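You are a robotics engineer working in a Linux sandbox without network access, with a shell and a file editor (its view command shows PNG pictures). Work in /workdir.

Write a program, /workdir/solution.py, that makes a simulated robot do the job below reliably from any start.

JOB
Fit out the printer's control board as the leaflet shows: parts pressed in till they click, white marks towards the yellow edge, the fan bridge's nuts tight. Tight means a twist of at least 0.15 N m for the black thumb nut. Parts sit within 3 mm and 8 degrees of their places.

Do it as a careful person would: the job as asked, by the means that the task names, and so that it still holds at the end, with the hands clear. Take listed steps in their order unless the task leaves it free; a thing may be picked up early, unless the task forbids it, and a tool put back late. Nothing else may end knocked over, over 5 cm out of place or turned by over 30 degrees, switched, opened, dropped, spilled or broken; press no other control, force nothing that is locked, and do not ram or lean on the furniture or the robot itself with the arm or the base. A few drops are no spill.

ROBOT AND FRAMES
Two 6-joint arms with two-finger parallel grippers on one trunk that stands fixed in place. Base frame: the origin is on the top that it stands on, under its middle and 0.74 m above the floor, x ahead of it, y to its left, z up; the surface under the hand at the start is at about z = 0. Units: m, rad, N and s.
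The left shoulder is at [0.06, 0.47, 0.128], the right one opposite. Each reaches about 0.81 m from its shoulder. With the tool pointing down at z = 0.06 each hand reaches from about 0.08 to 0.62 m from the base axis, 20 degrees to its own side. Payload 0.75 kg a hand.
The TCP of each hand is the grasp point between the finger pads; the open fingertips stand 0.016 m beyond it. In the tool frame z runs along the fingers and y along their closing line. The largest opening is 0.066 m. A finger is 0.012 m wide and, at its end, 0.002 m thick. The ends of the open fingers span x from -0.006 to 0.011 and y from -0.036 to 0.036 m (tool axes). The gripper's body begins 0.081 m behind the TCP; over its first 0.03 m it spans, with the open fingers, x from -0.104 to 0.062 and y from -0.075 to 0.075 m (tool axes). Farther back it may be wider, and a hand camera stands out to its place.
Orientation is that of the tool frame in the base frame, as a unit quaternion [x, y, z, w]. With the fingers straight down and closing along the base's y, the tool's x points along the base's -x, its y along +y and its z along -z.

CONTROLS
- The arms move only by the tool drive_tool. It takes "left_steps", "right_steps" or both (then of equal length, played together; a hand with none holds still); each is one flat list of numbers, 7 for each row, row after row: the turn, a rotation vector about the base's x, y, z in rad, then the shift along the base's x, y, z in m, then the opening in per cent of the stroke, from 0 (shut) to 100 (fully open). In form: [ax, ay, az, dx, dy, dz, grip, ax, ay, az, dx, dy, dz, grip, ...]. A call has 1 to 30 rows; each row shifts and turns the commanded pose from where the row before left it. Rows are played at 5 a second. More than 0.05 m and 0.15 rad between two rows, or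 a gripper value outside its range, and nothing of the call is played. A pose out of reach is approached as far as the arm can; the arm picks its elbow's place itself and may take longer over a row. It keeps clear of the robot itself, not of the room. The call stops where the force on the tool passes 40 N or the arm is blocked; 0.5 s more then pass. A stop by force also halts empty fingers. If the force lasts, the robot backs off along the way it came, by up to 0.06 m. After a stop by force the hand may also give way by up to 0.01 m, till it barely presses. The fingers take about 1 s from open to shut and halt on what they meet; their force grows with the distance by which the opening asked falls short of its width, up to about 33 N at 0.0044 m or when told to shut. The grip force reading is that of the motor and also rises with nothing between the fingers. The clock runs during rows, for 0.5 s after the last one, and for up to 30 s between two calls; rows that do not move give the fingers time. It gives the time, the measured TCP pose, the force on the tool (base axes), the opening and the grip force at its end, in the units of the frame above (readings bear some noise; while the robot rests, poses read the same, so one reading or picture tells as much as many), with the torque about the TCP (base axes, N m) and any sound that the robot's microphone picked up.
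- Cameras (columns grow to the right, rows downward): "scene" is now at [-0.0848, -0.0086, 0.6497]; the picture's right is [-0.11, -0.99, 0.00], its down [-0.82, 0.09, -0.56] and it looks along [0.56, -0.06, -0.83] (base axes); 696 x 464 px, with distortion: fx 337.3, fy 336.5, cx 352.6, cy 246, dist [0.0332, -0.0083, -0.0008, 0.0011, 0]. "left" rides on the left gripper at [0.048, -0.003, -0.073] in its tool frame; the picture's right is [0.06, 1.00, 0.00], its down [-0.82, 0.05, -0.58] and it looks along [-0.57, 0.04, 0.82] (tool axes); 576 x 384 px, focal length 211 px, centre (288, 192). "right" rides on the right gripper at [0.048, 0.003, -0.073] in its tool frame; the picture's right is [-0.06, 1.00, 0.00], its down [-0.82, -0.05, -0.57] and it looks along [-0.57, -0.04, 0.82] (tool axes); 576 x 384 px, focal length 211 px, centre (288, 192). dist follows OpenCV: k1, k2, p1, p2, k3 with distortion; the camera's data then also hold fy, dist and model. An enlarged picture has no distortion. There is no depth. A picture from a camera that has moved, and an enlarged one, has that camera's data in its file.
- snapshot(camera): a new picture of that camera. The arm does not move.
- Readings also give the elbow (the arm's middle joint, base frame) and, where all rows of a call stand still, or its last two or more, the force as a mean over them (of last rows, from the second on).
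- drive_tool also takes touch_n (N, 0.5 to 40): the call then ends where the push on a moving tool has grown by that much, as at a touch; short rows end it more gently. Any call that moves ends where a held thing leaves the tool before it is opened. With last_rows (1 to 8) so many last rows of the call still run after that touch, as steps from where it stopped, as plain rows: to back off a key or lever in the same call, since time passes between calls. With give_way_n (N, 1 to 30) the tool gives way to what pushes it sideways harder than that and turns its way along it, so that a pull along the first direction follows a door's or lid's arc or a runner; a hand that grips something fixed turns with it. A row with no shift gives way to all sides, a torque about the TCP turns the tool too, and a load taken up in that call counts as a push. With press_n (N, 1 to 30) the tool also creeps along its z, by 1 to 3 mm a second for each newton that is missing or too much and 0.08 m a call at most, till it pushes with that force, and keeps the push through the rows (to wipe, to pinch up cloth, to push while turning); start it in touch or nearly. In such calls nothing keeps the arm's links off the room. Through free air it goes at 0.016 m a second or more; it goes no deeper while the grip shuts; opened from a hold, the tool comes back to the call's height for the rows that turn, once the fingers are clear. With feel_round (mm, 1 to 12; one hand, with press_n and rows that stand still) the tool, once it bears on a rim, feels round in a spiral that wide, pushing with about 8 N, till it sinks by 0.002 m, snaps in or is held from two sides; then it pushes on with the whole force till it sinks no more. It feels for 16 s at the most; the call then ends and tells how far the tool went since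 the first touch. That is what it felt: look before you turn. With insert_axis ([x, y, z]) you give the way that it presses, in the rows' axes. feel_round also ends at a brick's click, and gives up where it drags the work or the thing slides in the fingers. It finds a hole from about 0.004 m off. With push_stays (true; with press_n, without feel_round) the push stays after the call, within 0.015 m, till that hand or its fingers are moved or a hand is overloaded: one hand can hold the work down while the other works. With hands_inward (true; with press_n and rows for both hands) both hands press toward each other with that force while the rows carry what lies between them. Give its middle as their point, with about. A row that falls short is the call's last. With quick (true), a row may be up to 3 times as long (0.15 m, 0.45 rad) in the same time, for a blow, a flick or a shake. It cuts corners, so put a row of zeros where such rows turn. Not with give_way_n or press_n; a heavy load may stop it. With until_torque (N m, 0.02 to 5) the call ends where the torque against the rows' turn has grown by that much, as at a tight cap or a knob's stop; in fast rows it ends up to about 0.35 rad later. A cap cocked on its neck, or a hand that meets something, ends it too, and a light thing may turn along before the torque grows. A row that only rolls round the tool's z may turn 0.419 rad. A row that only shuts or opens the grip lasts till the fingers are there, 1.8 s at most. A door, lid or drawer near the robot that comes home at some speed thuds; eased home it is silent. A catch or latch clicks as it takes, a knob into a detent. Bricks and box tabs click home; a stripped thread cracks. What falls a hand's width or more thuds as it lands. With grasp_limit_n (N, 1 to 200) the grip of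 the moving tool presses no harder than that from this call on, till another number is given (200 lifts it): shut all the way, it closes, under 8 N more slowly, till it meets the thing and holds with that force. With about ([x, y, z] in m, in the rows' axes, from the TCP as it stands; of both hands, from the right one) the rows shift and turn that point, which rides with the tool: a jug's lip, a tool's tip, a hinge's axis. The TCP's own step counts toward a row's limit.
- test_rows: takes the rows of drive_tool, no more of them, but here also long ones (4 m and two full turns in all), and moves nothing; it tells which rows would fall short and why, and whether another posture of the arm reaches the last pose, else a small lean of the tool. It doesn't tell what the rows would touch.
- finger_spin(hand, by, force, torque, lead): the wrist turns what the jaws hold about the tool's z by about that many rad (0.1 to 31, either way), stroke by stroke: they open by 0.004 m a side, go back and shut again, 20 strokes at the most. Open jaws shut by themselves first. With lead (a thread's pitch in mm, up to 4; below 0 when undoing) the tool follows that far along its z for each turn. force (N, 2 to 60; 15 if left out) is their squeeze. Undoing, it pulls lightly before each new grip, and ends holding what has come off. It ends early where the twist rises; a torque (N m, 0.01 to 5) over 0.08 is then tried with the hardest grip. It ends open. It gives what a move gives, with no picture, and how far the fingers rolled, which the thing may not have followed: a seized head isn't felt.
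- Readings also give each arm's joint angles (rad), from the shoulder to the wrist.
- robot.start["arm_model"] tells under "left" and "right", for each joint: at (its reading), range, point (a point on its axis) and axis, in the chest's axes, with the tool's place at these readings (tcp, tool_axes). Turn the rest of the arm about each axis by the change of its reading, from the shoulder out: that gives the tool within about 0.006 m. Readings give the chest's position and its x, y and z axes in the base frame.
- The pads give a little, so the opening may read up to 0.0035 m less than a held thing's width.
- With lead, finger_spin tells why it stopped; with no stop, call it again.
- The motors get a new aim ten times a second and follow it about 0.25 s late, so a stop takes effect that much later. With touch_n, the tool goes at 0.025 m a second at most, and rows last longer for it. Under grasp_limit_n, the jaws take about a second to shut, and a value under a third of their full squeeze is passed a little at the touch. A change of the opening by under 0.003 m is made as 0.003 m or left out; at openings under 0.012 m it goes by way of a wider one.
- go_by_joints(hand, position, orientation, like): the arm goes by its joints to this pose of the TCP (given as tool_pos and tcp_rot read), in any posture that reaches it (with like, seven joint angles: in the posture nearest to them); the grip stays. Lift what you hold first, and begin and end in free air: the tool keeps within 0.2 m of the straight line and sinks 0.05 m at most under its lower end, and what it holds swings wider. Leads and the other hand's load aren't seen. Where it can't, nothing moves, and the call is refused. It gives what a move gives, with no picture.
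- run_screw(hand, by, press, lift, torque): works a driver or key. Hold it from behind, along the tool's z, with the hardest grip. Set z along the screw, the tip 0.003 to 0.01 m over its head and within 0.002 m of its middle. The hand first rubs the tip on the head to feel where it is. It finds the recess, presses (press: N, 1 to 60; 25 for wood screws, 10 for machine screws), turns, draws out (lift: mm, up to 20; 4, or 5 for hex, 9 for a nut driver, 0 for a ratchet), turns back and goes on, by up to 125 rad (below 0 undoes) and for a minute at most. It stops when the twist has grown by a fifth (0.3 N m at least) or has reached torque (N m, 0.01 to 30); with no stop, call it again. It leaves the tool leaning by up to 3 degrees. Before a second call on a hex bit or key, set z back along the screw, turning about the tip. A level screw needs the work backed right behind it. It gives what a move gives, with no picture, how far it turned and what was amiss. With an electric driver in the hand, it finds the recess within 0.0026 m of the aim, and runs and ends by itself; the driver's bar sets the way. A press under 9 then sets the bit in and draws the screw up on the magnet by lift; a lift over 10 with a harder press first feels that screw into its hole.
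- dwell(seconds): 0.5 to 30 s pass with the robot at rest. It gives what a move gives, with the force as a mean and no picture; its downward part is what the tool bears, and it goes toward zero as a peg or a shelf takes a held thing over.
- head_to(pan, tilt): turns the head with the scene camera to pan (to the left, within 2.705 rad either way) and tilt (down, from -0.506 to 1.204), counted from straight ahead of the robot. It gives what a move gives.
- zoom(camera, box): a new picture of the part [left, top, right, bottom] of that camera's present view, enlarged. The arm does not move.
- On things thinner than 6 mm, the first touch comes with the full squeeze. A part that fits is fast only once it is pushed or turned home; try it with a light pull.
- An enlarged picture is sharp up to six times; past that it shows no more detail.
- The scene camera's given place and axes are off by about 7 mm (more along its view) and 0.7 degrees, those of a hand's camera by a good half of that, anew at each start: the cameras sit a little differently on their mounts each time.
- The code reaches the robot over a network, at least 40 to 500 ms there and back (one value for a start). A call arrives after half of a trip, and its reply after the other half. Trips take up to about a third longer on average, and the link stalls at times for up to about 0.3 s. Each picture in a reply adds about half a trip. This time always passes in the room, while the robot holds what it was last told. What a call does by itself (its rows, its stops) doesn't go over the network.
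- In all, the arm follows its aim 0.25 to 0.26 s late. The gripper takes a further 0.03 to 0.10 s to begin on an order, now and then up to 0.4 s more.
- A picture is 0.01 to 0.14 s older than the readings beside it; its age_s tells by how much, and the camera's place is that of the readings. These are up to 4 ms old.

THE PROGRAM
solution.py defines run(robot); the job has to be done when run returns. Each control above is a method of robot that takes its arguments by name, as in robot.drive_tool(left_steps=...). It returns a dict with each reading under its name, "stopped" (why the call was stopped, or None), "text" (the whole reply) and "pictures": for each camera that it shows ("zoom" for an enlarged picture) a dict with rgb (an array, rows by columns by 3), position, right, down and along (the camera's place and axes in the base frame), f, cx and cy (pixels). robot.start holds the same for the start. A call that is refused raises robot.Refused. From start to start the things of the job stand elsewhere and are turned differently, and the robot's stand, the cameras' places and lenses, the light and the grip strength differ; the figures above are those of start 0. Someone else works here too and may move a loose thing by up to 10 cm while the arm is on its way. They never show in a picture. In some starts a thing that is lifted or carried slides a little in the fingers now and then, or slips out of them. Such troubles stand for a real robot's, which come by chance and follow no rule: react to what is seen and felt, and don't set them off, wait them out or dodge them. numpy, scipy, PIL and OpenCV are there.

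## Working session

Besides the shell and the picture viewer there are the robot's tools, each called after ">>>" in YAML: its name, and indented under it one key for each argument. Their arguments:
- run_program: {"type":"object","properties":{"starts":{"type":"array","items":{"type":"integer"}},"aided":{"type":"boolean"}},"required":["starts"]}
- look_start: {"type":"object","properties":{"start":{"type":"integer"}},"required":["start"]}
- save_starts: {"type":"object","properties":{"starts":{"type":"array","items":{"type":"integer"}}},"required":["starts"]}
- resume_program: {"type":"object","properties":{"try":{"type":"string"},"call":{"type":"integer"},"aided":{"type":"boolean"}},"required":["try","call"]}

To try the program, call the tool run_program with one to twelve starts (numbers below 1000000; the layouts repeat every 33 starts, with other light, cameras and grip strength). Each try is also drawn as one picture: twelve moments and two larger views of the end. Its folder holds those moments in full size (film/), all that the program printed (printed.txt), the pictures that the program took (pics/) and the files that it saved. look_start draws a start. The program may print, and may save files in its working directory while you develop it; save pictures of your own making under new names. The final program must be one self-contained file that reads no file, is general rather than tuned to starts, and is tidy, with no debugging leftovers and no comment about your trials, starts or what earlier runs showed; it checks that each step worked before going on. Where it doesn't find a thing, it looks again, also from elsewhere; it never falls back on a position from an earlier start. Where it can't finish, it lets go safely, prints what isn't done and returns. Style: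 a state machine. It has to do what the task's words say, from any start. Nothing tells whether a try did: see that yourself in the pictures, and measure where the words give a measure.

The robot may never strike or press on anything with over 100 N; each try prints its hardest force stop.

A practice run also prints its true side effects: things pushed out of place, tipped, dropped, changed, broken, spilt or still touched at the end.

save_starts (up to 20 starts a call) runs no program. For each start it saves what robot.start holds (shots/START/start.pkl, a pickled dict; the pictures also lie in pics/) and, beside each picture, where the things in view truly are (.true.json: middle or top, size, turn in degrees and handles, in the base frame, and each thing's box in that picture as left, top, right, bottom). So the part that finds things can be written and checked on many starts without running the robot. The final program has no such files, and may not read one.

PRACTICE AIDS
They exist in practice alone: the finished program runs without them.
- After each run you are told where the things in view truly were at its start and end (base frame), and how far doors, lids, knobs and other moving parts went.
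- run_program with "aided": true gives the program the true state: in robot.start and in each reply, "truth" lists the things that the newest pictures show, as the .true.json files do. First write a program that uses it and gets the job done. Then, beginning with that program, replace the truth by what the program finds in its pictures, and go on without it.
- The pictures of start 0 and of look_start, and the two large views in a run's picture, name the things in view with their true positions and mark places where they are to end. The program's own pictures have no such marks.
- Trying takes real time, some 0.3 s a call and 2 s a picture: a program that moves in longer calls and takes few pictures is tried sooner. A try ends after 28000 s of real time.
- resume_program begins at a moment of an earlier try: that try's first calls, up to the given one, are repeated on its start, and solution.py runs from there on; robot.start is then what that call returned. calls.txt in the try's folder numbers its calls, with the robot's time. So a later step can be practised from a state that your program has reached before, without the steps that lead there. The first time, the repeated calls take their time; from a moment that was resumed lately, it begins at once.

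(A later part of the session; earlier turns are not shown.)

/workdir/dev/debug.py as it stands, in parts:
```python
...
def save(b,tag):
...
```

```bash
cd /tmp && cat > /workdir/dev/csheet.py <<'EOF'
"""contact sheet of a clean run's pictures: run_start lo hi [step] [W]"""
import sys, glob, os
from PIL import Image, ImageDraw
d = '/workdir/runs/' + sys.argv[1]; lo, hi = int(sys.argv[2]), int(sys.argv[3])
step = int(sys.argv[4]) if len(sys.argv) > 4 else 1
W = int(sys.argv[5]) if len(sys.argv) > 5 else 260; H = W*2//3
num = lambda s: int(os.path.basename(s).split('_')[0])
fs = [f for f in sorted(glob.glob(d+'/pics/*.png'), key=num) if lo <= num(f) <= hi][::step]
n = 1560//W
sheet = Image.new('RGB', (W*n, H*((len(fs)+n-1)//n)))
for i, f in enumerate(fs):
    im = Image.open(f).convert('RGB'); im.thumbnail((W, H))
    ImageDraw.Draw(im).text((3,3), os.path.basename(f)[:-4], fill=(255,255,0))
    sheet.paste(im, ((i%n)*W, (i//n)*H))
sheet.save('/workdir/v/a.png'); print(len(fs))
EOF
python3 /workdir/dev/csheet.py 047_start214 440 720; cat /workdir/src/70_survey.py
```

```text
47
# ---------------------------------------------------------------------------------------------
# Looking at the bench
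# ---------------------------------------------------------------------------------------------

MAT_COLOUR = np.array([0.64, 0.71, 0.77])
BOARD_JITTER = np.array([0, 0, 1.2 * DEG, 1.5, 1.5, 0])  # by so much the board may seem to move from one look to the next


def in_view(camera, things):
    """Shapes with poses in the base frame, as poses in a camera's frame."""
    return [(shape, inverse(camera.pose) @ place) for shape, place in things]


def around(point, reach):
    """Corners of a flat box about a point."""
    return point + reach * np.array(list(itertools.product((-1, 1), (-1, 1), (-0.6, 0.6))))


@dataclass(eq=False)
class Part:
    kind: Kind
    place: np.ndarray       # its pose in the base frame or, while it is held, in the tool's
    covariance: np.ndarray  # of that pose, in its own axes about its middle
    holder: Arm = None
    sure: float = 0.0       # evidence that it is this way round, and not flipped

    @property
    def pose(self):
        return self.place if self.holder is None else self.holder.tool @ self.place

    @pose.setter
    def pose(self, value):
        self.place = value if self.holder is None else inverse(self.holder.tool) @ value

    @property
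    def middle(self):
        return carry(self.pose, self.kind.shape.middle)

    @property
    def swing(self):
        """Its move, in its own axes, when it swings by one rad between the fingers that hold it."""
        tool = inverse(self.place)
        move = np.r_[tool[:3, 1], np.cross(tool[:3, 1], self.kind.shape.middle - carry(tool, TIP - 3 * Z))]
        return move * (self.holder is not None)

    def loosen(self, angle, distance):
        """Allows for its having moved by so much."""
        self.covariance = self.covariance + doubt(angle, distance) ** 2

    def flip(self):
        axes = twice(self.kind.flip)
        self.place, self.covariance, self.sure = self.place @ self.kind.flip, axes.T @ self.covariance @ axes, -self.sure

    def pinch(self, arm, place):
        """An arm has taken it; the fingers have centred it and turned it into their line."""
        kept = twice(place).T @ np.diag([0, 1, 0, 1, 0, 1]) @ twice(place)
        self.place, self.covariance, self.holder, arm.load = place, kept @ self.covariance @ kept.T, arm, self
        self.loosen(2 * DEG, 0.5)


class Bench:
    """What is known of the board and of the parts about it."""

    def __init__(self, robot):
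        self.rig = Rig(robot)
        self.room = Room(self.rig)
        self.calibration = None
        self.mat = self.leaflet = None  # their poses; the mat's frame is the board's where that first stood
        self.parts = []     # loose and held parts that have been recognised
        self.fitted = []    # kinds, with their poses in the board's frame
        self.spots = []     # patches that have not been looked at closely

    @property
    def board(self):
        return self.calibration.board

    @property
    def looks(self):
        """The board's model; the bridge counts as a part of it once it is fitted."""
        return BRIDGED_BOARD if any(kind is BRIDGE for kind, _ in self.fitted) else BOARD

    def mounted(self):
        """The fitted parts, as shapes with poses."""
        return [(kind.body, self.board @ seat) for kind, seat in self.fitted]

    def covers(self, camera, subject=None, astray=np.eye(4)):
        """What may hide a part from a camera or, with no part given, the board. The other hand may be `astray`."""
        things = [(shape, place if arm is camera else astray @ place) for arm in self.rig.arms for shape, place in arm.fingers()]
        things += [(shape, place) for shape, place in self.mounted() if subject is not None or shape is not BRIDGE.body]
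        things += [(PALM, arm.tool) for arm in self.rig.arms if arm is not camera]
        things += [(part.kind.body, part.pose) for part in self.parts if part is not subject and part.holder is not None]
        if subject is not None and self.calibration is not None:
            things += [(BOARD_BODY, self.board @ shift(-1.5 * Z)), (HOLDERS, self.mat)]
        return in_view(camera, things)

    def floors(self):
        return [(TABLE, self.mat @ shift(-BOARD_HEIGHT * Z)), (MAT, self.mat)]

    def afloat(self, kind, place):
        """How far a part at this pose would be from anything that it could rest on; below zero it would sink in."""
        corners, things = carry(place, kind.shape.hull), self.floors() + [(BOARD_BODY, self.board)] + self.mounted()
        return float(min(shape.distance(carry(inverse(T), corners)).min() for shape, T in things))

    def on_mat(self, points, margin=0.0):
        return (np.abs(carry(inverse(self.mat), points) - MAT.middle) < MAT.high - MAT.middle - margin)[..., :2].all(-1)

    def height(self, part):
        """How far a part seems to be over the mat or the table."""
        corners = carry(part.pose, part.kind.shape.hull)
        return float((carry(inverse(self.mat), corners)[:, 2] - np.where(self.on_mat(corners, 3), MAT.high[2], MAT.low[2])).min())

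    def park(self, arm):
        if np.abs(arm.joints - arm.home).max() > 0.1:
            self.room.travel(arm, arm.home)

    def make_way(self, arm):
        """Takes the other arm out of this one's way."""
        self.park(self.rig.other(arm))

    def balance(self, camera, picture):
        """Sets a camera's white from the mat beside the board."""
        spots = np.array([(x, side * y, 8 - BOARD_HEIGHT) for x in range(-130, 131, 20) for y in range(150, 351, 20) for side in (-1, 1)])
        spots = carry(inverse(picture.camera) @ self.board, spots)
        u, v = picture.project(spots[picture.shows(spots)]).astype(int).T
        colours = cv2.blur(picture.rgb, (3, 3))[v, u]
        colours = colours[colours.sum(1) >= np.percentile(colours.sum(1), 50)] if len(colours) > 30 else []
        if len(colours):
            camera.white = camera.white * np.median(colours, 0) / MAT_COLOUR

    def spot_board(self):
        """Finds the board with the scene camera, among the green patches in view."""
        scene = self.rig.scene
        overview = scene.snapshot()
        green = (colour_maps(overview.rgb)[COLOURS.index("board")] > 0.5).astype("u1")
        _, _, stats, middles = cv2.connectedComponentsWithStats(cv2.morphologyEx(green, cv2.MORPH_CLOSE, np.ones((5, 5))))
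        yellow = cv2.dilate(colour_maps(overview.rgb)[COLOURS.index("gold")], np.ones((5, 5)))
        patches = [(np.sum(yellow[top:top + height + 5, left:left + width] > 0.5) / area, middle)
                   for (left, top, width, height, area), middle in zip(stats[1:], middles[1:]) if area > 800]
        for (_, middle), angle in itertools.product(sorted(patches, key=lambda patch: -patch[0])[:4], (0, -8 * DEG, 8 * DEG)):
            guess = pose(spin(2, angle), on_plane(overview, middle, BOARD_HEIGHT))
            picture = scene.close_up(carry(guess, BOARD.hull * 1.25))
            fit = Matcher(picture, BOARD, None).track(inverse(scene.pose) @ guess, doubt(0.04, 10), tries=5, enough=0.5)
            if fit.edges > 0.4:
                seen = scene.pose @ fit.pose
                return overview, fit, pose(spin(2, np.arctan2(seen[1, 0], seen[0, 0])), (*seen[:2, 3], BOARD_HEIGHT))
        raise Trouble("the board is not in view")

    def find_board(self):
        overview, fit, self.mat = self.spot_board()
        self.calibration = Calibration(self.rig, self.mat)
        self.calibration.see_board(self.rig.scene, fit, BOARD.middle)
        self.balance(self.rig.scene, overview)
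        self.find_leaflet()

    def board_near(self, guess):
        """The best fit of the board, with what is on it, that the scene camera finds near a pose."""
        scene = self.rig.scene
        picture, expected = scene.close_up(carry(guess, BOARD.hull * 1.5)), inverse(scene.pose) @ guess

        def fit_near(T, reach):
            hidden = [(kind.body, T @ seat) for kind, seat in self.fitted if kind is not BRIDGE]
            return Matcher(picture, self.looks, None, hidden).track(T, np.diag([0.004, 0.004, reach / 150, reach, reach, 2]), tries=4, enough=0.5)

        return max((fit_near(fit_near(expected, reach).pose, 1.5) for reach in (3, 8, 14, 20)), key=lambda fit: fit.score)

    def follow_board(self):
        """Looks whether the board has been shifted, and where to."""
        for arm in self.rig.arms:
            self.park(arm)
        scene, fit = self.rig.scene, self.board_near(self.board)
        if fit.edges < 0.35:
            fit = self.board_near(self.spot_board()[2])
        if fit.edges < 0.35:
            raise Trouble("the board is not in view")
        step = gap(self.board, scene.pose @ fit.pose) * (0, 0, 1, 1, 1, 0)
        if norm(step[3:]) > 2 or abs(step[2]) > 2 * DEG:
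            self.calibration.board = nudge(step, self.board[:3, 3]) @ self.board
            self.calibration.allow_board_shift(20)
            self.calibration.see_board(scene, fit, BOARD.middle)
            self.room.furnish(self.board, self.mat, self.leaflet)

    def note_board(self, seen, pivot):
        """Follows the board where the work on it has shifted it a little."""
        step = gap(self.board, seen, pivot) * (0, 0, 1, 1, 1, 0)
        step -= np.clip(step, -BOARD_JITTER, BOARD_JITTER) * 0.5
        if norm(step[3:]) > 1.2 or abs(step[2]) > 0.25 * DEG:
            self.calibration.board = nudge(step, carry(self.board, pivot)) @ self.board
            self.room.furnish(self.board, self.mat, self.leaflet)

    def find_leaflet(self):
        """Finds the foot of the leaflet, which stands behind the board."""
        picture = self.rig.scene.snapshot()
        grid = np.stack(np.meshgrid(np.arange(150.0, 330, 2), np.arange(-500.0, 500, 2), [-BOARD_HEIGHT]), -1)[:, :, 0]
        pixels = picture.project(carry(inverse(picture.camera) @ self.board, grid)).astype("f")
        _, saturation, value = cv2.split(cv2.cvtColor(cv2.remap(picture.rgb, pixels, None, cv2.INTER_LINEAR), cv2.COLOR_RGB2HSV))
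        white = cv2.morphologyEx(((saturation < 0.14) & (value > 0.6)).astype("u1"), cv2.MORPH_OPEN, np.ones((3, 3)))
        count, labels, stats, _ = cv2.connectedComponentsWithStats(white)
        if count < 2 or stats[1:, 4].max() < 2000:
            raise Trouble("the leaflet is not in view")
        sheet = grid[labels == 1 + stats[1:, 4].argmax()]
        foot = np.percentile(sheet[:, 0], 1)
        across = sheet[sheet[:, 0] < foot + 25, 1]
        self.leaflet = self.board @ shift((foot - 2, (across.min() + across.max()) / 2, -BOARD_HEIGHT))
        self.room.furnish(self.board, self.mat, self.leaflet)

    def see_board(self, arm):
        """Fits the board to a picture and learns from it. Says whether it was made out."""
        picture, spread = arm.close_up(carry(self.board, BOARD.hull * 1.15)), 1.5 * self.calibration.spread(arm, BOARD.middle)
        fit = Matcher(picture, BOARD, None, self.covers(arm)).track(inverse(arm.pose) @ self.board, spread, tries=5, enough=0.68)
        if fit.edges < 0.54 or fit.seen < 1500:
            return False
        if self.calibration.surprise(arm, fit, BOARD.middle) > 7:
            raise Trouble(f"the views of the {arm.name} camera do not agree")
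        self.calibration.see_board(arm, fit, BOARD.middle)
        self.room.furnish(self.board, self.mat, self.leaflet)
        return True

    def see_fingers(self, arm):
        """Learns from the fingertips where the hand's camera sits."""
        tips, expected = finger_ends(arm.opening), inverse(arm.mount)
        picture = arm.close_up(carry(arm.tool, [(x, y * (arm.opening / 2 + 18), z) for x, z in ((16, 20), (-10, -5)) for y in (-1, 1)]))
        fit = Matcher(picture, tips, carry(expected, TIP)).track(expected, doubt(0.008, 2.5), TIP, tries=4, enough=0.4)
        if fit.edges > 0.25:
            self.calibration.see_fingers(arm, fit)

    def viewpoints(self, arm, target, distances, count=600):
        """Random postures in which the hand's camera sees a point just above its fingers."""
        up, bearing = np.arcsin(RANDOM.uniform(np.sin(38 * DEG), 1, count)), RANDOM.uniform(-np.pi, np.pi, count)
        eyes = shift(target) @ np.tile(np.eye(4), (count, 1, 1))
        eyes[:, :3, :3] = spin(2, bearing) @ spin(1, np.pi / 2 + up) @ spin(2, RANDOM.uniform(-np.pi, np.pi, count))
        eyes[:, :3, 3] -= eyes[:, :3, 2] * RANDOM.uniform(*distances, (count, 1))
        tools = eyes @ pose(spin(0, -24 * DEG)) @ inverse(arm.mount)
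        postures = backward(arm.name, tools)
        postures = postures[(leeway(postures) > 0.1) & (postures[:, 2] > 0.5) & (postures[:, 4] > 0.65)]
        postures = postures[self.room.clearance(arm, postures) > 25]
        eyes = (forward(arm.name, postures) @ arm.mount)[:, :3, 3]
        blocked = sum(self.hides(target + (x, y, 0), eyes) for x in (-10, 0, 10) for y in (-10, 0, 10))
        return postures[blocked <= blocked.min(initial=9)]

    def hides(self, point, eyes):
        """For each of some eyes, whether one of the big things stands between it and a point."""
        hidden = np.zeros(len(eyes), bool)
        for shape, place in ((BOARD_BODY, self.board), (LEAFLET, self.leaflet), (BASES, np.eye(4))):
            start = carry(inverse(place), point)
            if shape.distance(start) > 0:
                hidden |= shape.cast(start, carry(inverse(place), eyes) - start)[0] < 1
        return hidden

    def calibrate(self, arm):
        """Looks at the board from several postures, first from afar, to learn how the arm truly stands."""
        arm.grip, seen = FULL_OPENING, 0
        for attempt in range(12):
            postures = self.viewpoints(arm, carry(self.board, 10 * Z), (170 if seen else 270, 420))
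            postures = postures[np.argsort(np.abs(postures - arm.joints).max(1))[:60]]
            merit = [self.calibration.gain(arm, joints) - 0.5 * np.abs(joints - arm.joints).max() for joints in postures]
            self.room.travel(arm, postures[np.argmax(merit)])
            if attempt == 0:
                self.balance(arm, arm.snapshot())
            seen += self.see_board(arm)
            if seen == 6:
                self.park(arm)
                for opening in (60, 22):
                    self.rig.set_grip(arm, opening)
                    self.see_fingers(arm)
                self.mat = self.board
                return
        raise Trouble(f"the {arm.name} camera does not find the board")

    def watch(self, camera, part, angle, distance, picture=None, astray=np.eye(4)):
        """Looks at a part that may have moved by so much, and brings its pose up to date.

        Returns the share of its edges that were seen; nought, if it was not made out."""
        shape = part.kind.shape
        if picture is None:
            picture = camera.close_up(around(part.middle, shape.radius + 2 * distance))
        expected = inverse(camera.pose) @ part.pose
        matcher = Matcher(picture, shape, carry(expected, shape.middle), self.covers(camera, part, astray), 8 + 2 * distance)
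        swing = part.swing * min(0.15, 4 / shape.radius)
        fit = matcher.track(expected, doubt(angle, distance))
        spread = np.linalg.cholesky(doubt(angle, distance) ** 2 + np.outer(swing, swing) / 2)
        for share, enough in ((1, 0.7), (2.2, 0.58)):
            if part.holder is not None and fit.edges < enough:
                swung = max((matcher.track(expected @ nudge(side * share * swing, shape.middle), spread, tries=1) for side in (-1, 1)),
                            key=lambda other: other.score)
                fit = swung if swung.score > fit.score + 15 * share else fit
        for ribs in (-12 * DEG, 12 * DEG) if part.kind is NUT and fit.edges < 0.58 else ():
            turned = matcher.track(fit.pose @ pose(spin(2, ribs)), doubt(0.04, 1.0), tries=1)
            if turned.score > fit.score + 15:
                fit, expected = turned, expected @ pose(spin(2, gap(np.eye(4), inverse(expected) @ turned.pose)[2]))
        if part.kind.flip is not None and part.sure < 150 and fit.fair:
            flipped = matcher.track(fit.pose @ part.kind.flip, doubt(0.03, 0.7), tries=1)
            part.sure += fit.score - flipped.score
            if part.sure < 0:
                part.flip()
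                fit, expected = flipped, expected @ part.kind.flip
        if not fit.fair:
            return 0.0
        still = fit.weighed(expected, part.covariance + doubt(0.2 * angle, 0.2 * distance) ** 2, shape.middle)
        moved = max((fit.weighed(expected, part.covariance + doubt(share * angle, share * distance) ** 2 + np.outer(swing, swing), shape.middle)
                     for share in (0.3, 2.0)), key=lambda outcome: outcome[2])
        if moved[2] > still[2] + 2:
            seen, part.covariance, _ = moved
        elif camera is part.holder:  # a look from the same side tells nothing new of the distance
            seen, part.covariance, _ = fit.weighed(expected, part.covariance + doubt(0.2 * angle, 0.2 * distance) ** 2, shape.middle, 0.04)
        else:
            seen, part.covariance, _ = still
        part.pose = camera.pose @ seen
        return fit.edges

    def ground(self, part):
        """Draws a loose part's pose towards what it rests on."""
        height, up = self.height(part), np.r_[0, 0, 0, part.pose[2, :3]]
        variance = up @ part.covariance @ up + 1.0
        if height ** 2 < 9 * variance:
            gain = part.covariance @ up / variance
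            part.place = part.place @ nudge(-gain * height, part.kind.shape.middle)
            part.covariance = part.covariance - np.outer(gain, gain) * variance

    def compare_hands(self, part, taker):
        """Sees the other hand's fingers beside a held part, and gives the part the pose that it has for that hand.

        Returns that correction."""
        giver, tips, spread = part.holder, finger_ends(taker.opening), doubt(0.012, 2.0)
        picture = giver.close_up(np.vstack([carry(taker.tool, (tips.hull + tips.hull.clip((-2, -99, 16), (8, 99, 16))) / 2),
                                            around(part.middle, part.kind.shape.radius)]))
        self.watch(giver, part, 0.05, 1.0, picture)
        seen, covariance = inverse(giver.pose) @ taker.tool, spread ** 2
        hidden = in_view(giver, giver.fingers() + [(part.kind.body, part.pose)])
        fit = Matcher(picture, tips, carry(seen, TIP), hidden).track(seen, spread, TIP, enough=0.45)
        if fit.edges > 0.33:
            seen, covariance, _ = fit.weighed(seen, covariance, TIP, 0.02)
        held = inverse(giver.pose @ seen) @ part.pose
        carried = twice(held).T @ lever(carry(held, part.kind.shape.middle) - TIP)
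        part.pose, part.covariance = taker.tool @ held, part.covariance + carried @ covariance @ carried.T
        part.loosen(0.5 * DEG, 0.3)
        return taker.tool @ inverse(giver.pose @ seen)
```

View /workdir/v/a.png

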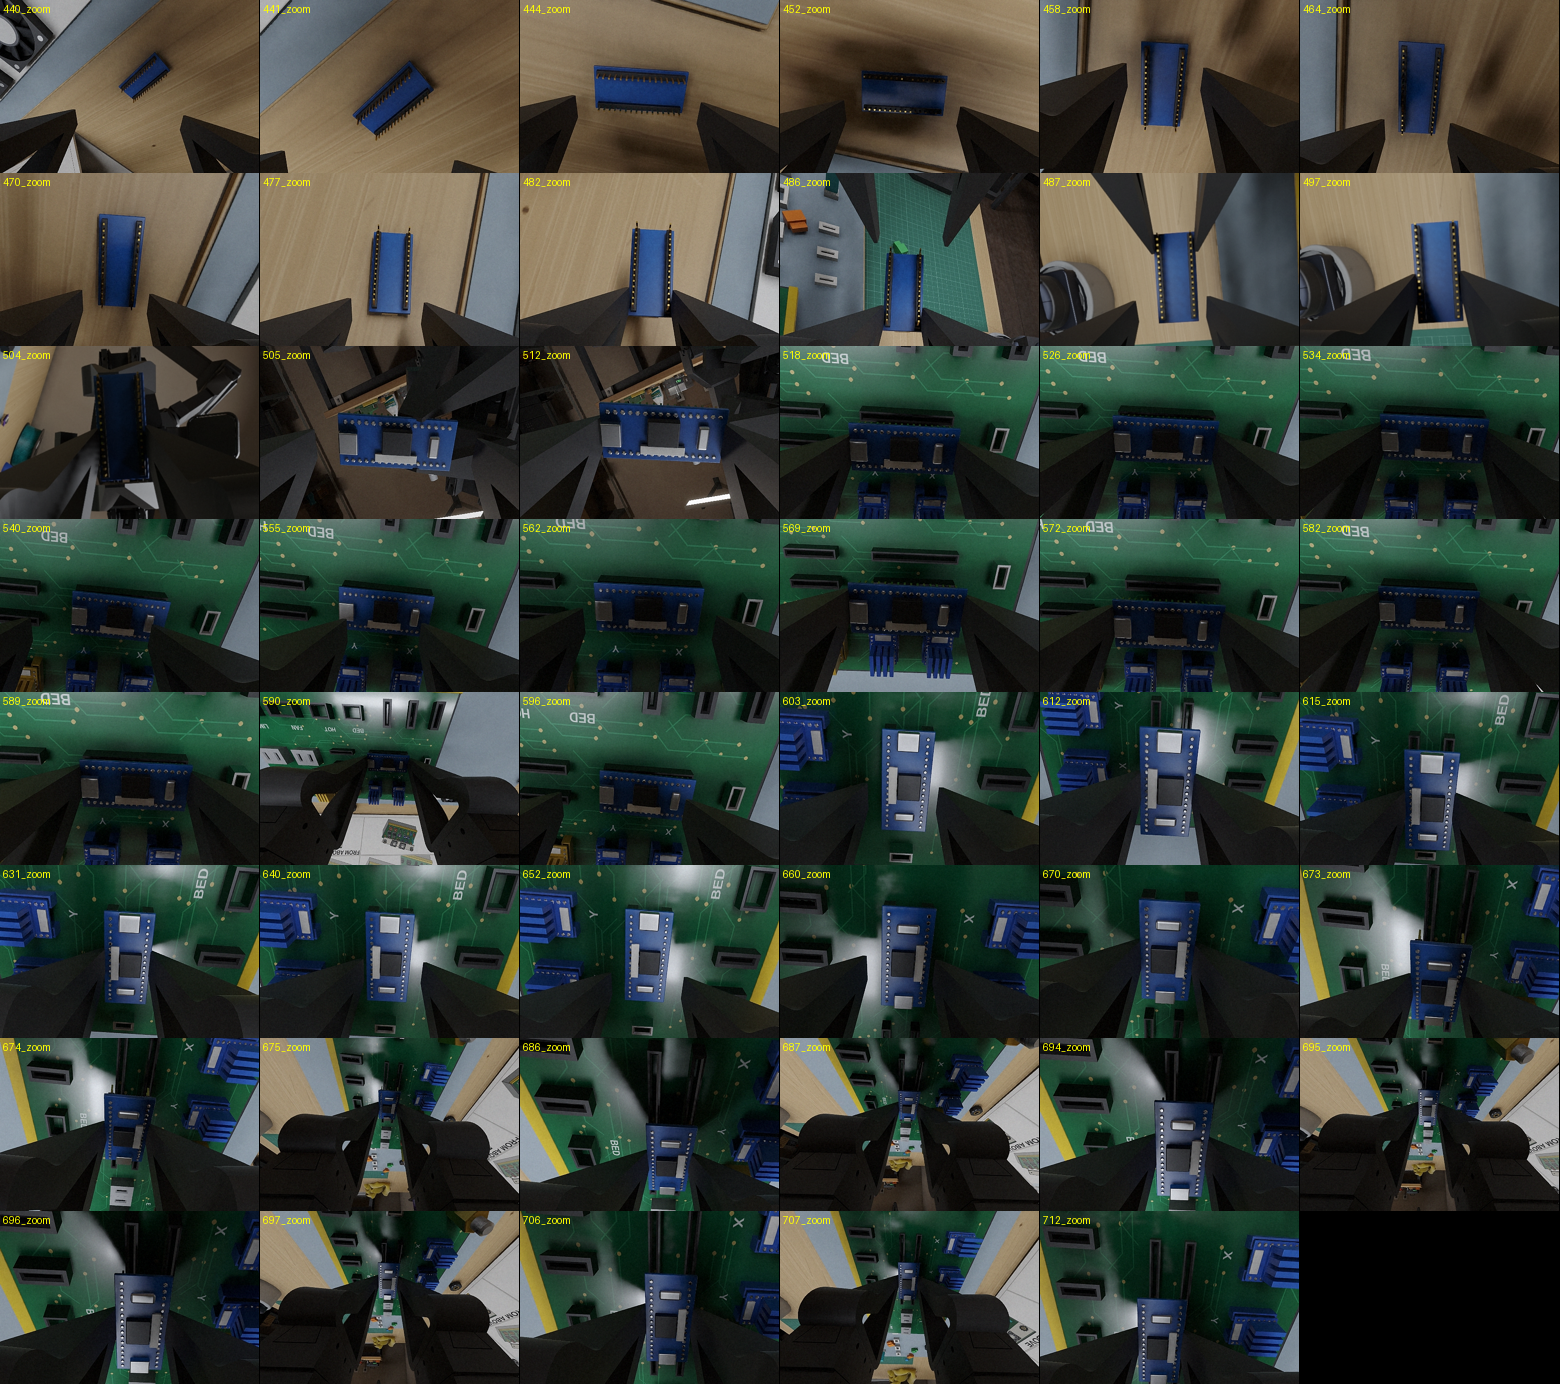

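View /workdir/runs/047_start209/film.png

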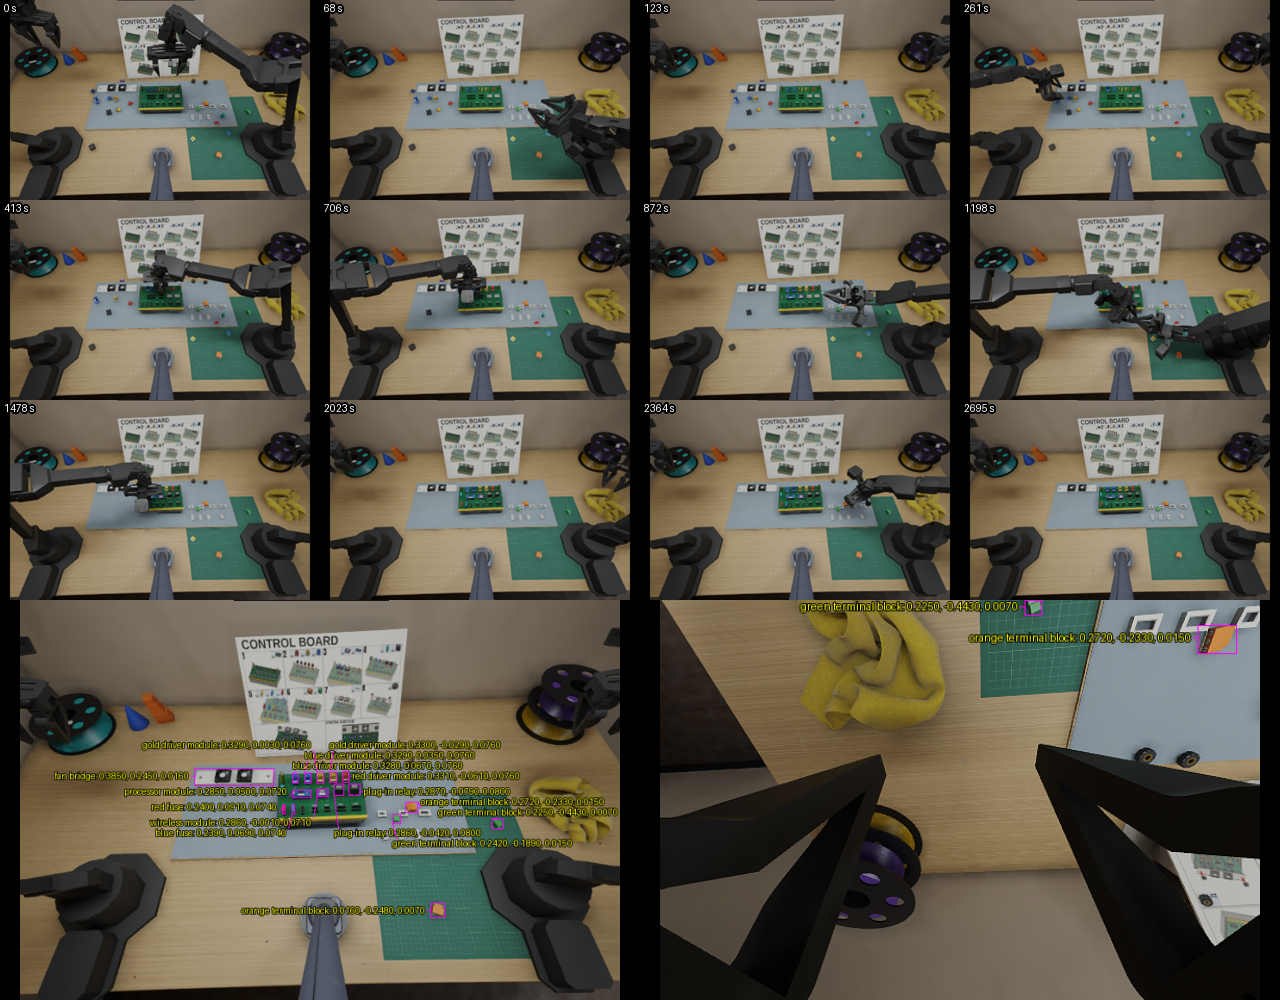

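```bash
cd /workdir && cat src/50_rig.py src/60_room.py
```

```text
# ---------------------------------------------------------------------------------------------
# The robot
# ---------------------------------------------------------------------------------------------

class Trouble(Exception):
    """A step did not work out. The graver the trouble, the more failures it counts for."""
    weight = 1


class Bump(Trouble):
    """An arm has run into something."""
    weight = 3


class Missing(Trouble):
    """A long search has found nothing."""
    weight = 7


FAULTS = (Trouble, ValueError, IndexError, cv2.error)  # the latter, where a picture or a search comes up empty

SAG = np.zeros(6)  # rad that each joint gives per N m of load
GAINS = np.array([43.0, 265, 227, 10, 37, 10])  # N m that each motor pulls with per rad that it is off its aim


class Camera:
    """Takes pictures. `mount` is its pose on whatever carries it."""

    def __init__(self, rig, name):
        shot = rig.robot.start["pictures"][name]
        self.rig, self.name = rig, name
        self.white = np.percentile(shot["rgb"].reshape(-1, 3), 98, axis=0)
        self.lens = Picture.of(shot, self.white)
        self.barrel = np.array(shot.get("dist", (0, 0))[:2], float)
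        self.mount = self.given_mount = self.lens.camera

    @property
    def pose(self):
        return self.mount

    def snapshot(self):
        return self.develop(self.rig.ask("snapshot", camera=self.name)["pictures"][self.name])

    def close_up(self, points):
        """An enlarged picture that holds these points of the base frame."""
        seen = carry(inverse(self.pose), np.reshape(points, (-1, 3)))
        flat = seen[:, :2] / np.maximum(seen[:, 2:], 15)
        square = np.minimum((flat ** 2).sum(1, keepdims=True), 2)
        pixels = self.lens.focal * flat * (1 + self.barrel[0] * square + self.barrel[1] * square ** 2) + self.lens.centre
        size, low, high = self.lens.size, pixels.min(0), pixels.max(0)
        half = np.ceil(size[0] * np.clip(((high - low) / size).max(), 1 / 6, 1) / 6) * np.array([3, 2])
        corner = np.round(np.clip((low + high) / 2, half, size - half) - half)
        box = [int(value) for value in (*corner, *(corner + 2 * half))]
        return self.develop(self.rig.ask("zoom", camera=self.name, box=box)["pictures"]["zoom"])

    def develop(self, shot):
        picture = Picture.of(shot, self.white)
        picture.camera = self.pose
        return picture


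class Arm(Camera):
    """An arm with its camera. `motors` are its joints as read, `joints` as they truly stand."""

    def __init__(self, rig, name):
        super().__init__(rig, name)
        self.offsets = np.zeros(6)
        self.read(rig.robot.start)
        self.mount = self.given_mount = inverse(self.tool) @ self.mount
        self.aim = self.motors.copy()   # the joints that the motors pull towards
        self.command = DOWN             # the orientation that the rows have asked for so far
        self.grip = self.opening        # the opening asked for
        self.load = None                # the part that it holds, if any
        side = np.sign(SHOULDERS[name][1])
        self.home = backward(name, pose(DOWN, (300, side * 520, 250)))

    def read(self, reply):
        self.motors = backward(self.name, pose(Rotation.from_quat(reply[self.name + "_tcp_rot"]).as_matrix(),
                                               1000 * np.array(reply[self.name + "_tool_pos"])))
        self.opening = 1000 * reply[self.name + "_opening"]
        self.force = np.array(reply.get(self.name + "_mean force", reply[self.name + "_wrist_force"]))
        self.torque = np.array(reply[self.name + "_torque"])
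        self.update()

    def update(self):
        self.joints = self.motors + self.slack(self.motors)
        self.tool = forward(self.name, self.joints)

    def slack(self, joints):
        return self.offsets + SAG * gravity_loads(self.name, joints)

    @property
    def pose(self):
        return self.tool @ self.mount

    def fingers(self):
        """The fingers, with their poses in the base frame."""
        return [(shape, self.tool @ place) for shape, place in finger_places(self.opening)]

    def dead_band(self):
        """How far each joint stays behind its aim, for friction."""
        wrist = self.tool[:3, 3] - WRIST_TO_TCP * self.tool[:3, 2] - SHOULDERS[self.name]
        return np.array([2.3, 2 + 0.022 * norm(wrist[:2]), 5.5, 3, 3, 2.3]) / 1000

    def eased(self, goal, spare=0.0):
        """A tool pose, leaned about the fingertips as far as it takes to keep the elbow bent, with some mm of reach to spare."""
        tips, wrist = carry(goal, TIP), carry(goal, -WRIST_TO_TCP * Z)
        span = wrist - SHOULDERS[self.name]
        axis = np.cross(unit(span), wrist - tips)
        return nudge(np.r_[unit(axis) * max(0.0, norm(span) + spare - LONGEST_SPAN) / max(norm(axis), 100), 0, 0, 0], tips) @ goal

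    def steps(self, start, end, least=1):
        """Rows that take the aim from some joint angles to others."""
        step = gap(forward(self.name, start), forward(self.name, end))
        count = max(least, int(max(norm(step[:3]) / 0.145, norm(step[3:]) / 48)) + 1)
        return [step / count] * count

    def line(self, goal, stride):
        """Postures along a straight way of the fingertips to a tool pose, at most `stride` mm apart."""
        step, tips = gap(self.tool, goal, TIP), carry(self.tool, TIP)
        count = int(max(norm(step[3:]) / stride, norm(step[:3]) / 0.1)) + 1
        return backward(self.name, np.array([nudge(step * k / count, tips) @ self.tool for k in range(1, count + 1)]))


class Rig:
    """The robot's calls, with the joints' friction allowed for."""

    def __init__(self, robot):
        self.robot = robot
        self.latched = False    # whether the part in work has clicked home, and has not popped out since
        self.mishap = False     # whether some other part has popped out
        self.arms = [Arm(self, "left"), Arm(self, "right")]
        self.scene = Camera(self, "scene")

    def other(self, arm):
        return self.arms[1 - self.arms.index(arm)]

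    def ask(self, control, **arguments):
        """Calls a control, and listens for clicks."""
        try:
            reply = getattr(self.robot, control)(**arguments)
        except self.robot.Refused as refusal:
            raise Trouble(f"{control} was refused: {refusal}") from None
        for sound in re.findall("snap|pop", " ".join(re.findall("heard.*", reply["text"]))):
            self.mishap |= sound == "pop" and not self.latched
            self.latched = sound == "snap"
        return reply

    def call(self, control, **arguments):
        """Calls a control that moves the arms."""
        reply = self.ask(control, **arguments)
        for arm in self.arms:
            arm.read(reply)
        return reply

    def rows(self, arm, steps, **options):
        """Plays steps (turn, shift in mm) of one arm's aim, with its grip as set."""
        grip = float(np.clip(100 * arm.grip / FULL_OPENING, 0, 100))
        flat = [float(value) for step in steps for value in (*step[:3], *(np.array(step[3:]) / 1000), grip)]
        reply = self.call("drive_tool", **{arm.name + "_steps": flat}, **options)
        arm.command = functools.reduce(lambda R, step: turn(step[:3]) @ R, steps, arm.command)
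        measured = forward(arm.name, arm.motors)[:3, :3]
        if reply["stopped"] or "out of reach" in reply["text"] or angle_between(arm.command, measured) > 0.2:
            arm.command = measured
        return reply

    def follow(self, arm, postures, rest=0, **options):
        """Leads an arm through these postures, one to a row. Returns the last reply."""
        band, start = arm.dead_band(), arm.motors
        last, aim, steps = start, arm.aim, []
        lead, pushed = np.clip(aim - start, -band, band), np.zeros(6, bool)
        for wanted in postures - arm.slack(postures):
            moving = np.abs(wanted - last) > 0.0006
            lead, pushed = np.where(moving, np.sign(wanted - last) * band, lead), pushed | moving
            last = np.where(moving, wanted, last)
            steps += arm.steps(aim, last + lead)
            aim = last + lead
        steps += [np.zeros(6)] * rest
        for first in range(0, len(steps), 30):
            reply = self.rows(arm, steps[first:first + 30], **options)
            if reply["stopped"]:
                arm.aim = arm.motors.copy()
                return reply
        arm.aim = np.where(pushed, arm.motors + lead, np.clip(aim, arm.motors - band, arm.motors + band))
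        return reply

    def lead(self, arm, postures, rest=1):
        """The same, where nothing should stop the arm."""
        stopped = self.follow(arm, postures, rest)["stopped"]
        if stopped:
            raise (Trouble if "left the tool" in stopped else Bump)(stopped)

    def move(self, arm, goal, stride=12.0, rest=1):
        """Moves the tool straight to a pose."""
        postures = arm.line(goal, stride)
        if leeway(postures).min() < -0.1 or norm(gap(forward(arm.name, postures[-1]), goal)[3:]) > 1:
            raise Trouble("a pose is out of reach")
        self.lead(arm, postures, rest)

    def settle(self, arm, goal, across=0.6, along=1.0, tries=6, points=(TIP,)):
        """Corrects the tool till some points of it are within so many mm of their goals, across and along the fingers."""
        for attempt in range(tries + 1):
            errors = np.array([gap(arm.tool, goal, point) for point in points]) @ twice(goal)
            ease = 1 + 0.15 * max(0, attempt - 2)
            if (np.hypot(*errors[:, 3:5].T).max() < across * ease and np.abs(errors[:, 5]).max() < along * ease
                    and norm(errors[0, :3]) < 1.2 * DEG):
                return True
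            if attempt == tries or attempt and arm.force[2] > 12:
                return False
            self.move(arm, goal)

    def withdraw(self, arm, way, stride=12.0):
        """Shifts the fingertips, as far as the arm reaches."""
        postures = np.clip(arm.line(arm.eased(shift(way) @ arm.tool), stride), JOINT_LOW - 0.08, JOINT_HIGH + 0.08)
        self.lead(arm, postures)

    def push(self, arm, point, forces, sways=None):
        """Presses at a point with one force after the other, a row each, while the aim sways by small moves."""
        effects, band = joint_effects(arm.name, arm.joints, point), arm.dead_band()
        aim, steps = arm.aim, []
        for force, sway in zip(forces, np.zeros((len(forces), 6)) if sways is None else sways):
            strain = effects[3:].T @ force / 1000 / GAINS
            wanted = arm.motors + strain + np.clip(2 * strain, -band, band) + np.linalg.solve(effects, sway)
            steps += arm.steps(aim, wanted)
            aim = wanted
        reply = self.rows(arm, steps)
        arm.aim = arm.motors.copy() if reply["stopped"] else aim
        return reply

    def roll(self, arm, angle, pace=0.4, **options):
        """Turns the wrist alone, by `pace` rad a row at most. Says whether it got to the end."""
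        count, axis = int(abs(angle) / pace) + 1, arm.command[:, 2]
        for rows in np.array_split(np.arange(count), (count + 29) // 30):
            if self.rows(arm, [np.r_[axis * angle / count, 0, 0, 0]] * len(rows), **options)["stopped"]:
                arm.aim = arm.motors.copy()
                return False
        arm.aim = arm.aim + angle * np.eye(6)[5]
        return True

    def wind(self, arm, angle):
        """Rolls the free hand to a wrist angle. If the tool wobbles in that, the axis for further rolls is put right."""
        before, by = arm.tool[:3, 2], angle - arm.motors[5]
        self.roll(arm, by)
        axis, wobble = arm.command[:, 2], arm.tool[:3, 2] - before
        if abs(arm.motors[5] - angle) < 0.1:
            arm.command = align(axis, unit(axis + (wobble - turn(by * axis) @ wobble) / (2.3 - 2 * np.cos(by)))) @ arm.command

    def relax(self, arm):
        """Takes all push off the tool."""
        steps, arm.aim = arm.steps(arm.aim, arm.motors, 2), arm.motors.copy()
        self.rows(arm, steps)

    def set_grip(self, arm, opening, **options):
        arm.grip = float(np.clip(opening, 0, FULL_OPENING))
        return self.rows(arm, [np.zeros(6)], **options)
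# ---------------------------------------------------------------------------------------------
# Ways through the room
# ---------------------------------------------------------------------------------------------

# Balls that cover an arm: link, middle, radius.
ARM_BALLS = ([(1, (0, 0, z), 55) for z in (100, 200)] + [(2, (0, 0, z), 52) for z in (0, 70, 140)]
             + [(2, (0, 0, z), 42) for z in (200, 250, 300)]
             + [(6, (0, 0, -150), 45), (6, (3, 0, -2), 24), (6, (2, 0, -40), 38), (6, (52, 0, -80), 22)]
             + [(6, (x, 0, -120), 36) for x in (-45, -82)] + [(6, (0, y, -92), 33) for y in (-52, 0, 52)])
LINKS = slice(0, 9)  # the balls down to the wrist

TABLE = Shape([block(3000, 3000, (-100, 0), "white")], 500)
CLUTTER = Shape([block(3000, 3000, (-100, 32), "white")], 500)
# The bench's walls and its ends, where other things are kept, in the mat's frame.
SURROUNDINGS = Shape([block((395, 600), 2000, (-63, 900), "white"), block(2000, (835, 1000), (-63, 900), "white")]
                     + [block(x, sorted((side * y, side * 900)), (-63, height - 63), "white") for side in (-1, 1)
                        for x, y, height in (((160, 400), 575, 175), ((255, 400), 450, 125), ((-150, 160), 535, 55))], 500)
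MAST = Shape([column(5, 0, 50, (0, 16), "black"), block((-45, 35), 50, (0, 130), "black"),
              block((-60, 10), 44, (130, 480), "black")], 6)
HEAD = Shape([block((-160, 30), 150, (460, 760), "black"), block((-110, 30), 70, (130, 480), "black")], 50)
BASES = Shape([solid for x, y, _ in SHOULDERS.values() for solid in (
    column(x, y, 106, (0, 22), "black"), column(x, y, 76, (22, 150), "black"), block((-130, 0), about(y, 130), (0, 60), "black"))], 6)
FITTED_BOARD = Shape([block((-70, 72), 220, (-60, 40), "metal"), block((20, 68), 220, (0, 54), "metal")], 50)
LEAFLET = Shape([(np.array([(x, y, z) for x, z in ((0, 0), (170, 300), (340, 0)) for y in (-218, 218)], float), "white", 0.0)], 8)


def arm_balls(arm, postures, opening):
    """Middles and radii of balls that cover an arm and what it holds, for an array of postures."""
    chain = links(arm.name, postures)
    balls = ARM_BALLS + [(6, (3, side * (opening / 2 + 6), z), radius) for side in (-1, 1) for z, radius in ((4, 15), (-42, 32))]
    if arm.load is not None:
        body, held = arm.load.kind.body, arm.load.place
        size = body.high - body.low
        count = int(size.max() / np.sort(size)[1] + 0.5)
        long = np.eye(3)[size.argmax()] * size.max()
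        balls = balls + [(6, carry(held, body.middle + long * ((k + 0.5) / count - 0.5)), norm(size - long * (1 - 1 / count)) / 2)
                         for k in range(count)]
    middles = [chain[link][..., :3, :3] @ np.array(middle, float) + chain[link][..., :3, 3] for link, middle, _ in balls]
    return np.stack(middles, -2), np.array([radius for _, _, radius in balls], float)


class Room:
    """Plans the arms' ways round the board, the leaflet, the camera's mast and each other."""

    def __init__(self, rig):
        self.rig = rig
        self.obstacles = [(shape, np.eye(4)) for shape in (CLUTTER, MAST, HEAD)]

    def furnish(self, board, mat, leaflet):
        self.obstacles[3:] = [(FITTED_BOARD, board), (SURROUNDINGS, mat), (LEAFLET, leaflet)]

    def clearance(self, arm, postures, alone=False, balls=slice(None)):
        """Free room round the arm, or round some of its balls, in each of these postures."""
        middles, radii = arm_balls(arm, postures, max(arm.opening, arm.grip))
        free = np.min([shape.distance(carry(inverse(place), middles)) for shape, place in self.obstacles], 0)
        near_base = np.linalg.norm(middles[..., 8:, :2] - SHOULDERS[arm.name][:2], axis=-1) - 95
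        free[..., 8:] = np.minimum(free[..., 8:], np.maximum(near_base, middles[..., 8:, 2] - 330))
        if not alone:
            other = self.rig.other(arm)
            theirs, their_radii = arm_balls(other, other.joints, other.opening)
            free = np.minimum(free, (np.linalg.norm(middles[..., None, :] - theirs, axis=-1) - their_radii).min(-1))
        return (free - radii)[..., balls].min(-1)

    @staticmethod
    def leg(arm, start, end):
        """Postures from one to another, a row apart, slower at both ends."""
        probe = forward(arm.name, np.linspace(start, end, 9))
        steps = np.array([gap(a, b) for a, b in zip(probe, probe[1:])])
        rows = 8 * max(np.linalg.norm(steps[:, :3], axis=1).max() / 0.135, np.linalg.norm(steps[:, 3:], axis=1).max() / 40,
                       np.abs(end - start).max() / 8 / 0.2)
        pace = np.r_[0.5, np.ones(int(rows)), 0.5, 0.2]
        return start + np.outer(np.cumsum(pace) / pace.sum(), end - start)

    def is_free(self, arm, start, end, room):
        """Whether the way keeps so much room, or at least gains room as it leaves its ends."""
        count = int(np.abs(end - start) @ [14, 14, 10, 6, 6, 4]) + 3
        free = self.clearance(arm, np.linspace(start, end, count))
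        gain = room / 8 * np.arange(count) - 2
        return bool((free >= np.minimum(room, np.minimum(free[0] + gain, free[-1] + gain[::-1]))).all())

    def route(self, arm, goal):
        """The postures to pass on the way to a goal, ending with it. Free ways are grown from both ends till they meet."""
        start = arm.joints
        if self.is_free(arm, start, goal, 20):
            return [goal]

        def length(*postures):
            return sum(np.linalg.norm((a - b) * [3, 3, 2.5, 1, 1, 0.7], axis=-1) for a, b in zip(postures, postures[1:]))

        raised = [backward(arm.name, shift(lift * Z - back * T[:3, 2]) @ T) for T in forward(arm.name, [start, goal])
                  for lift, back in ((50, 0), (0, 60), (110, 0), (60, 60), (170, 0))]
        seeds = [a + (b - a) * share for a, b in ((start, goal), (arm.home, goal), (arm.home, start)) for share in (0.3, 0.7)]
        trees = [[start]], [[goal]]
        for room in (20, 20, 18, 16, 14, 12, 10, 8):
            stops = np.vstack(raised + [arm.home] + [seed + RANDOM.normal(size=(20, 6)) * [0.2, 0.25, 0.3, 0.3, 0.3, 0.3] for seed in seeds])
            stops = stops[(leeway(stops) > 0) & (stops[:, 2] > 0.45) & (self.clearance(arm, stops) > room)]
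            for stop in stops[np.argsort(length(start, stops, goal))]:
                links_to = [[tree[0]] + sorted(tree[1:], key=lambda way: length(way[-1], stop))[:2] for tree in trees]
                there, back = (next((way for way in ways if self.is_free(arm, way[-1], stop, room)), None) for ways in links_to)
                if there and back:
                    return self.shortened(arm, there + [stop] + back[::-1], room)
                for tree, way in zip(trees, (there, back)):
                    tree += [way + [stop]] if way else []
            seeds = [tree[k][-1] for tree in trees for k in RANDOM.integers(len(tree), size=6 if len(tree) == min(map(len, trees)) else 2)]
        raise Trouble("there is no free way")

    def shortened(self, arm, way, room):
        """The stops of a way that cannot be left out, after its first."""
        onward = next((k for k in range(len(way) - 1, 1, -1) if self.is_free(arm, way[0], way[k], room)), 1)
        return [way[onward]] + (self.shortened(arm, way[onward:], room) if onward < len(way) - 1 else [])

    def travel(self, arm, goal):
        """Takes the arm to a posture."""
        for _ in range(2):
            stops = [arm.joints] + self.route(arm, goal)
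            self.rig.lead(arm, np.vstack([self.leg(arm, a, b) for a, b in zip(stops, stops[1:])]))
            if norm(gap(arm.tool, forward(arm.name, goal))[3:]) < 25 and np.abs(arm.joints - goal).max() < 0.5:
                return
        raise Trouble("the arm did not get there")

    def approach(self, arm, goal, *offsets):
        """Travels to the first reachable one of some offsets from a tool pose, and goes on straight from there."""
        for offset in offsets:
            stop = backward(arm.name, shift(offset) @ goal)
            if leeway(stop) > 0.03 and stop[2] > 0.42:
                self.travel(arm, stop)
                return self.rig.move(arm, goal)
        self.travel(arm, backward(arm.name, goal))
```

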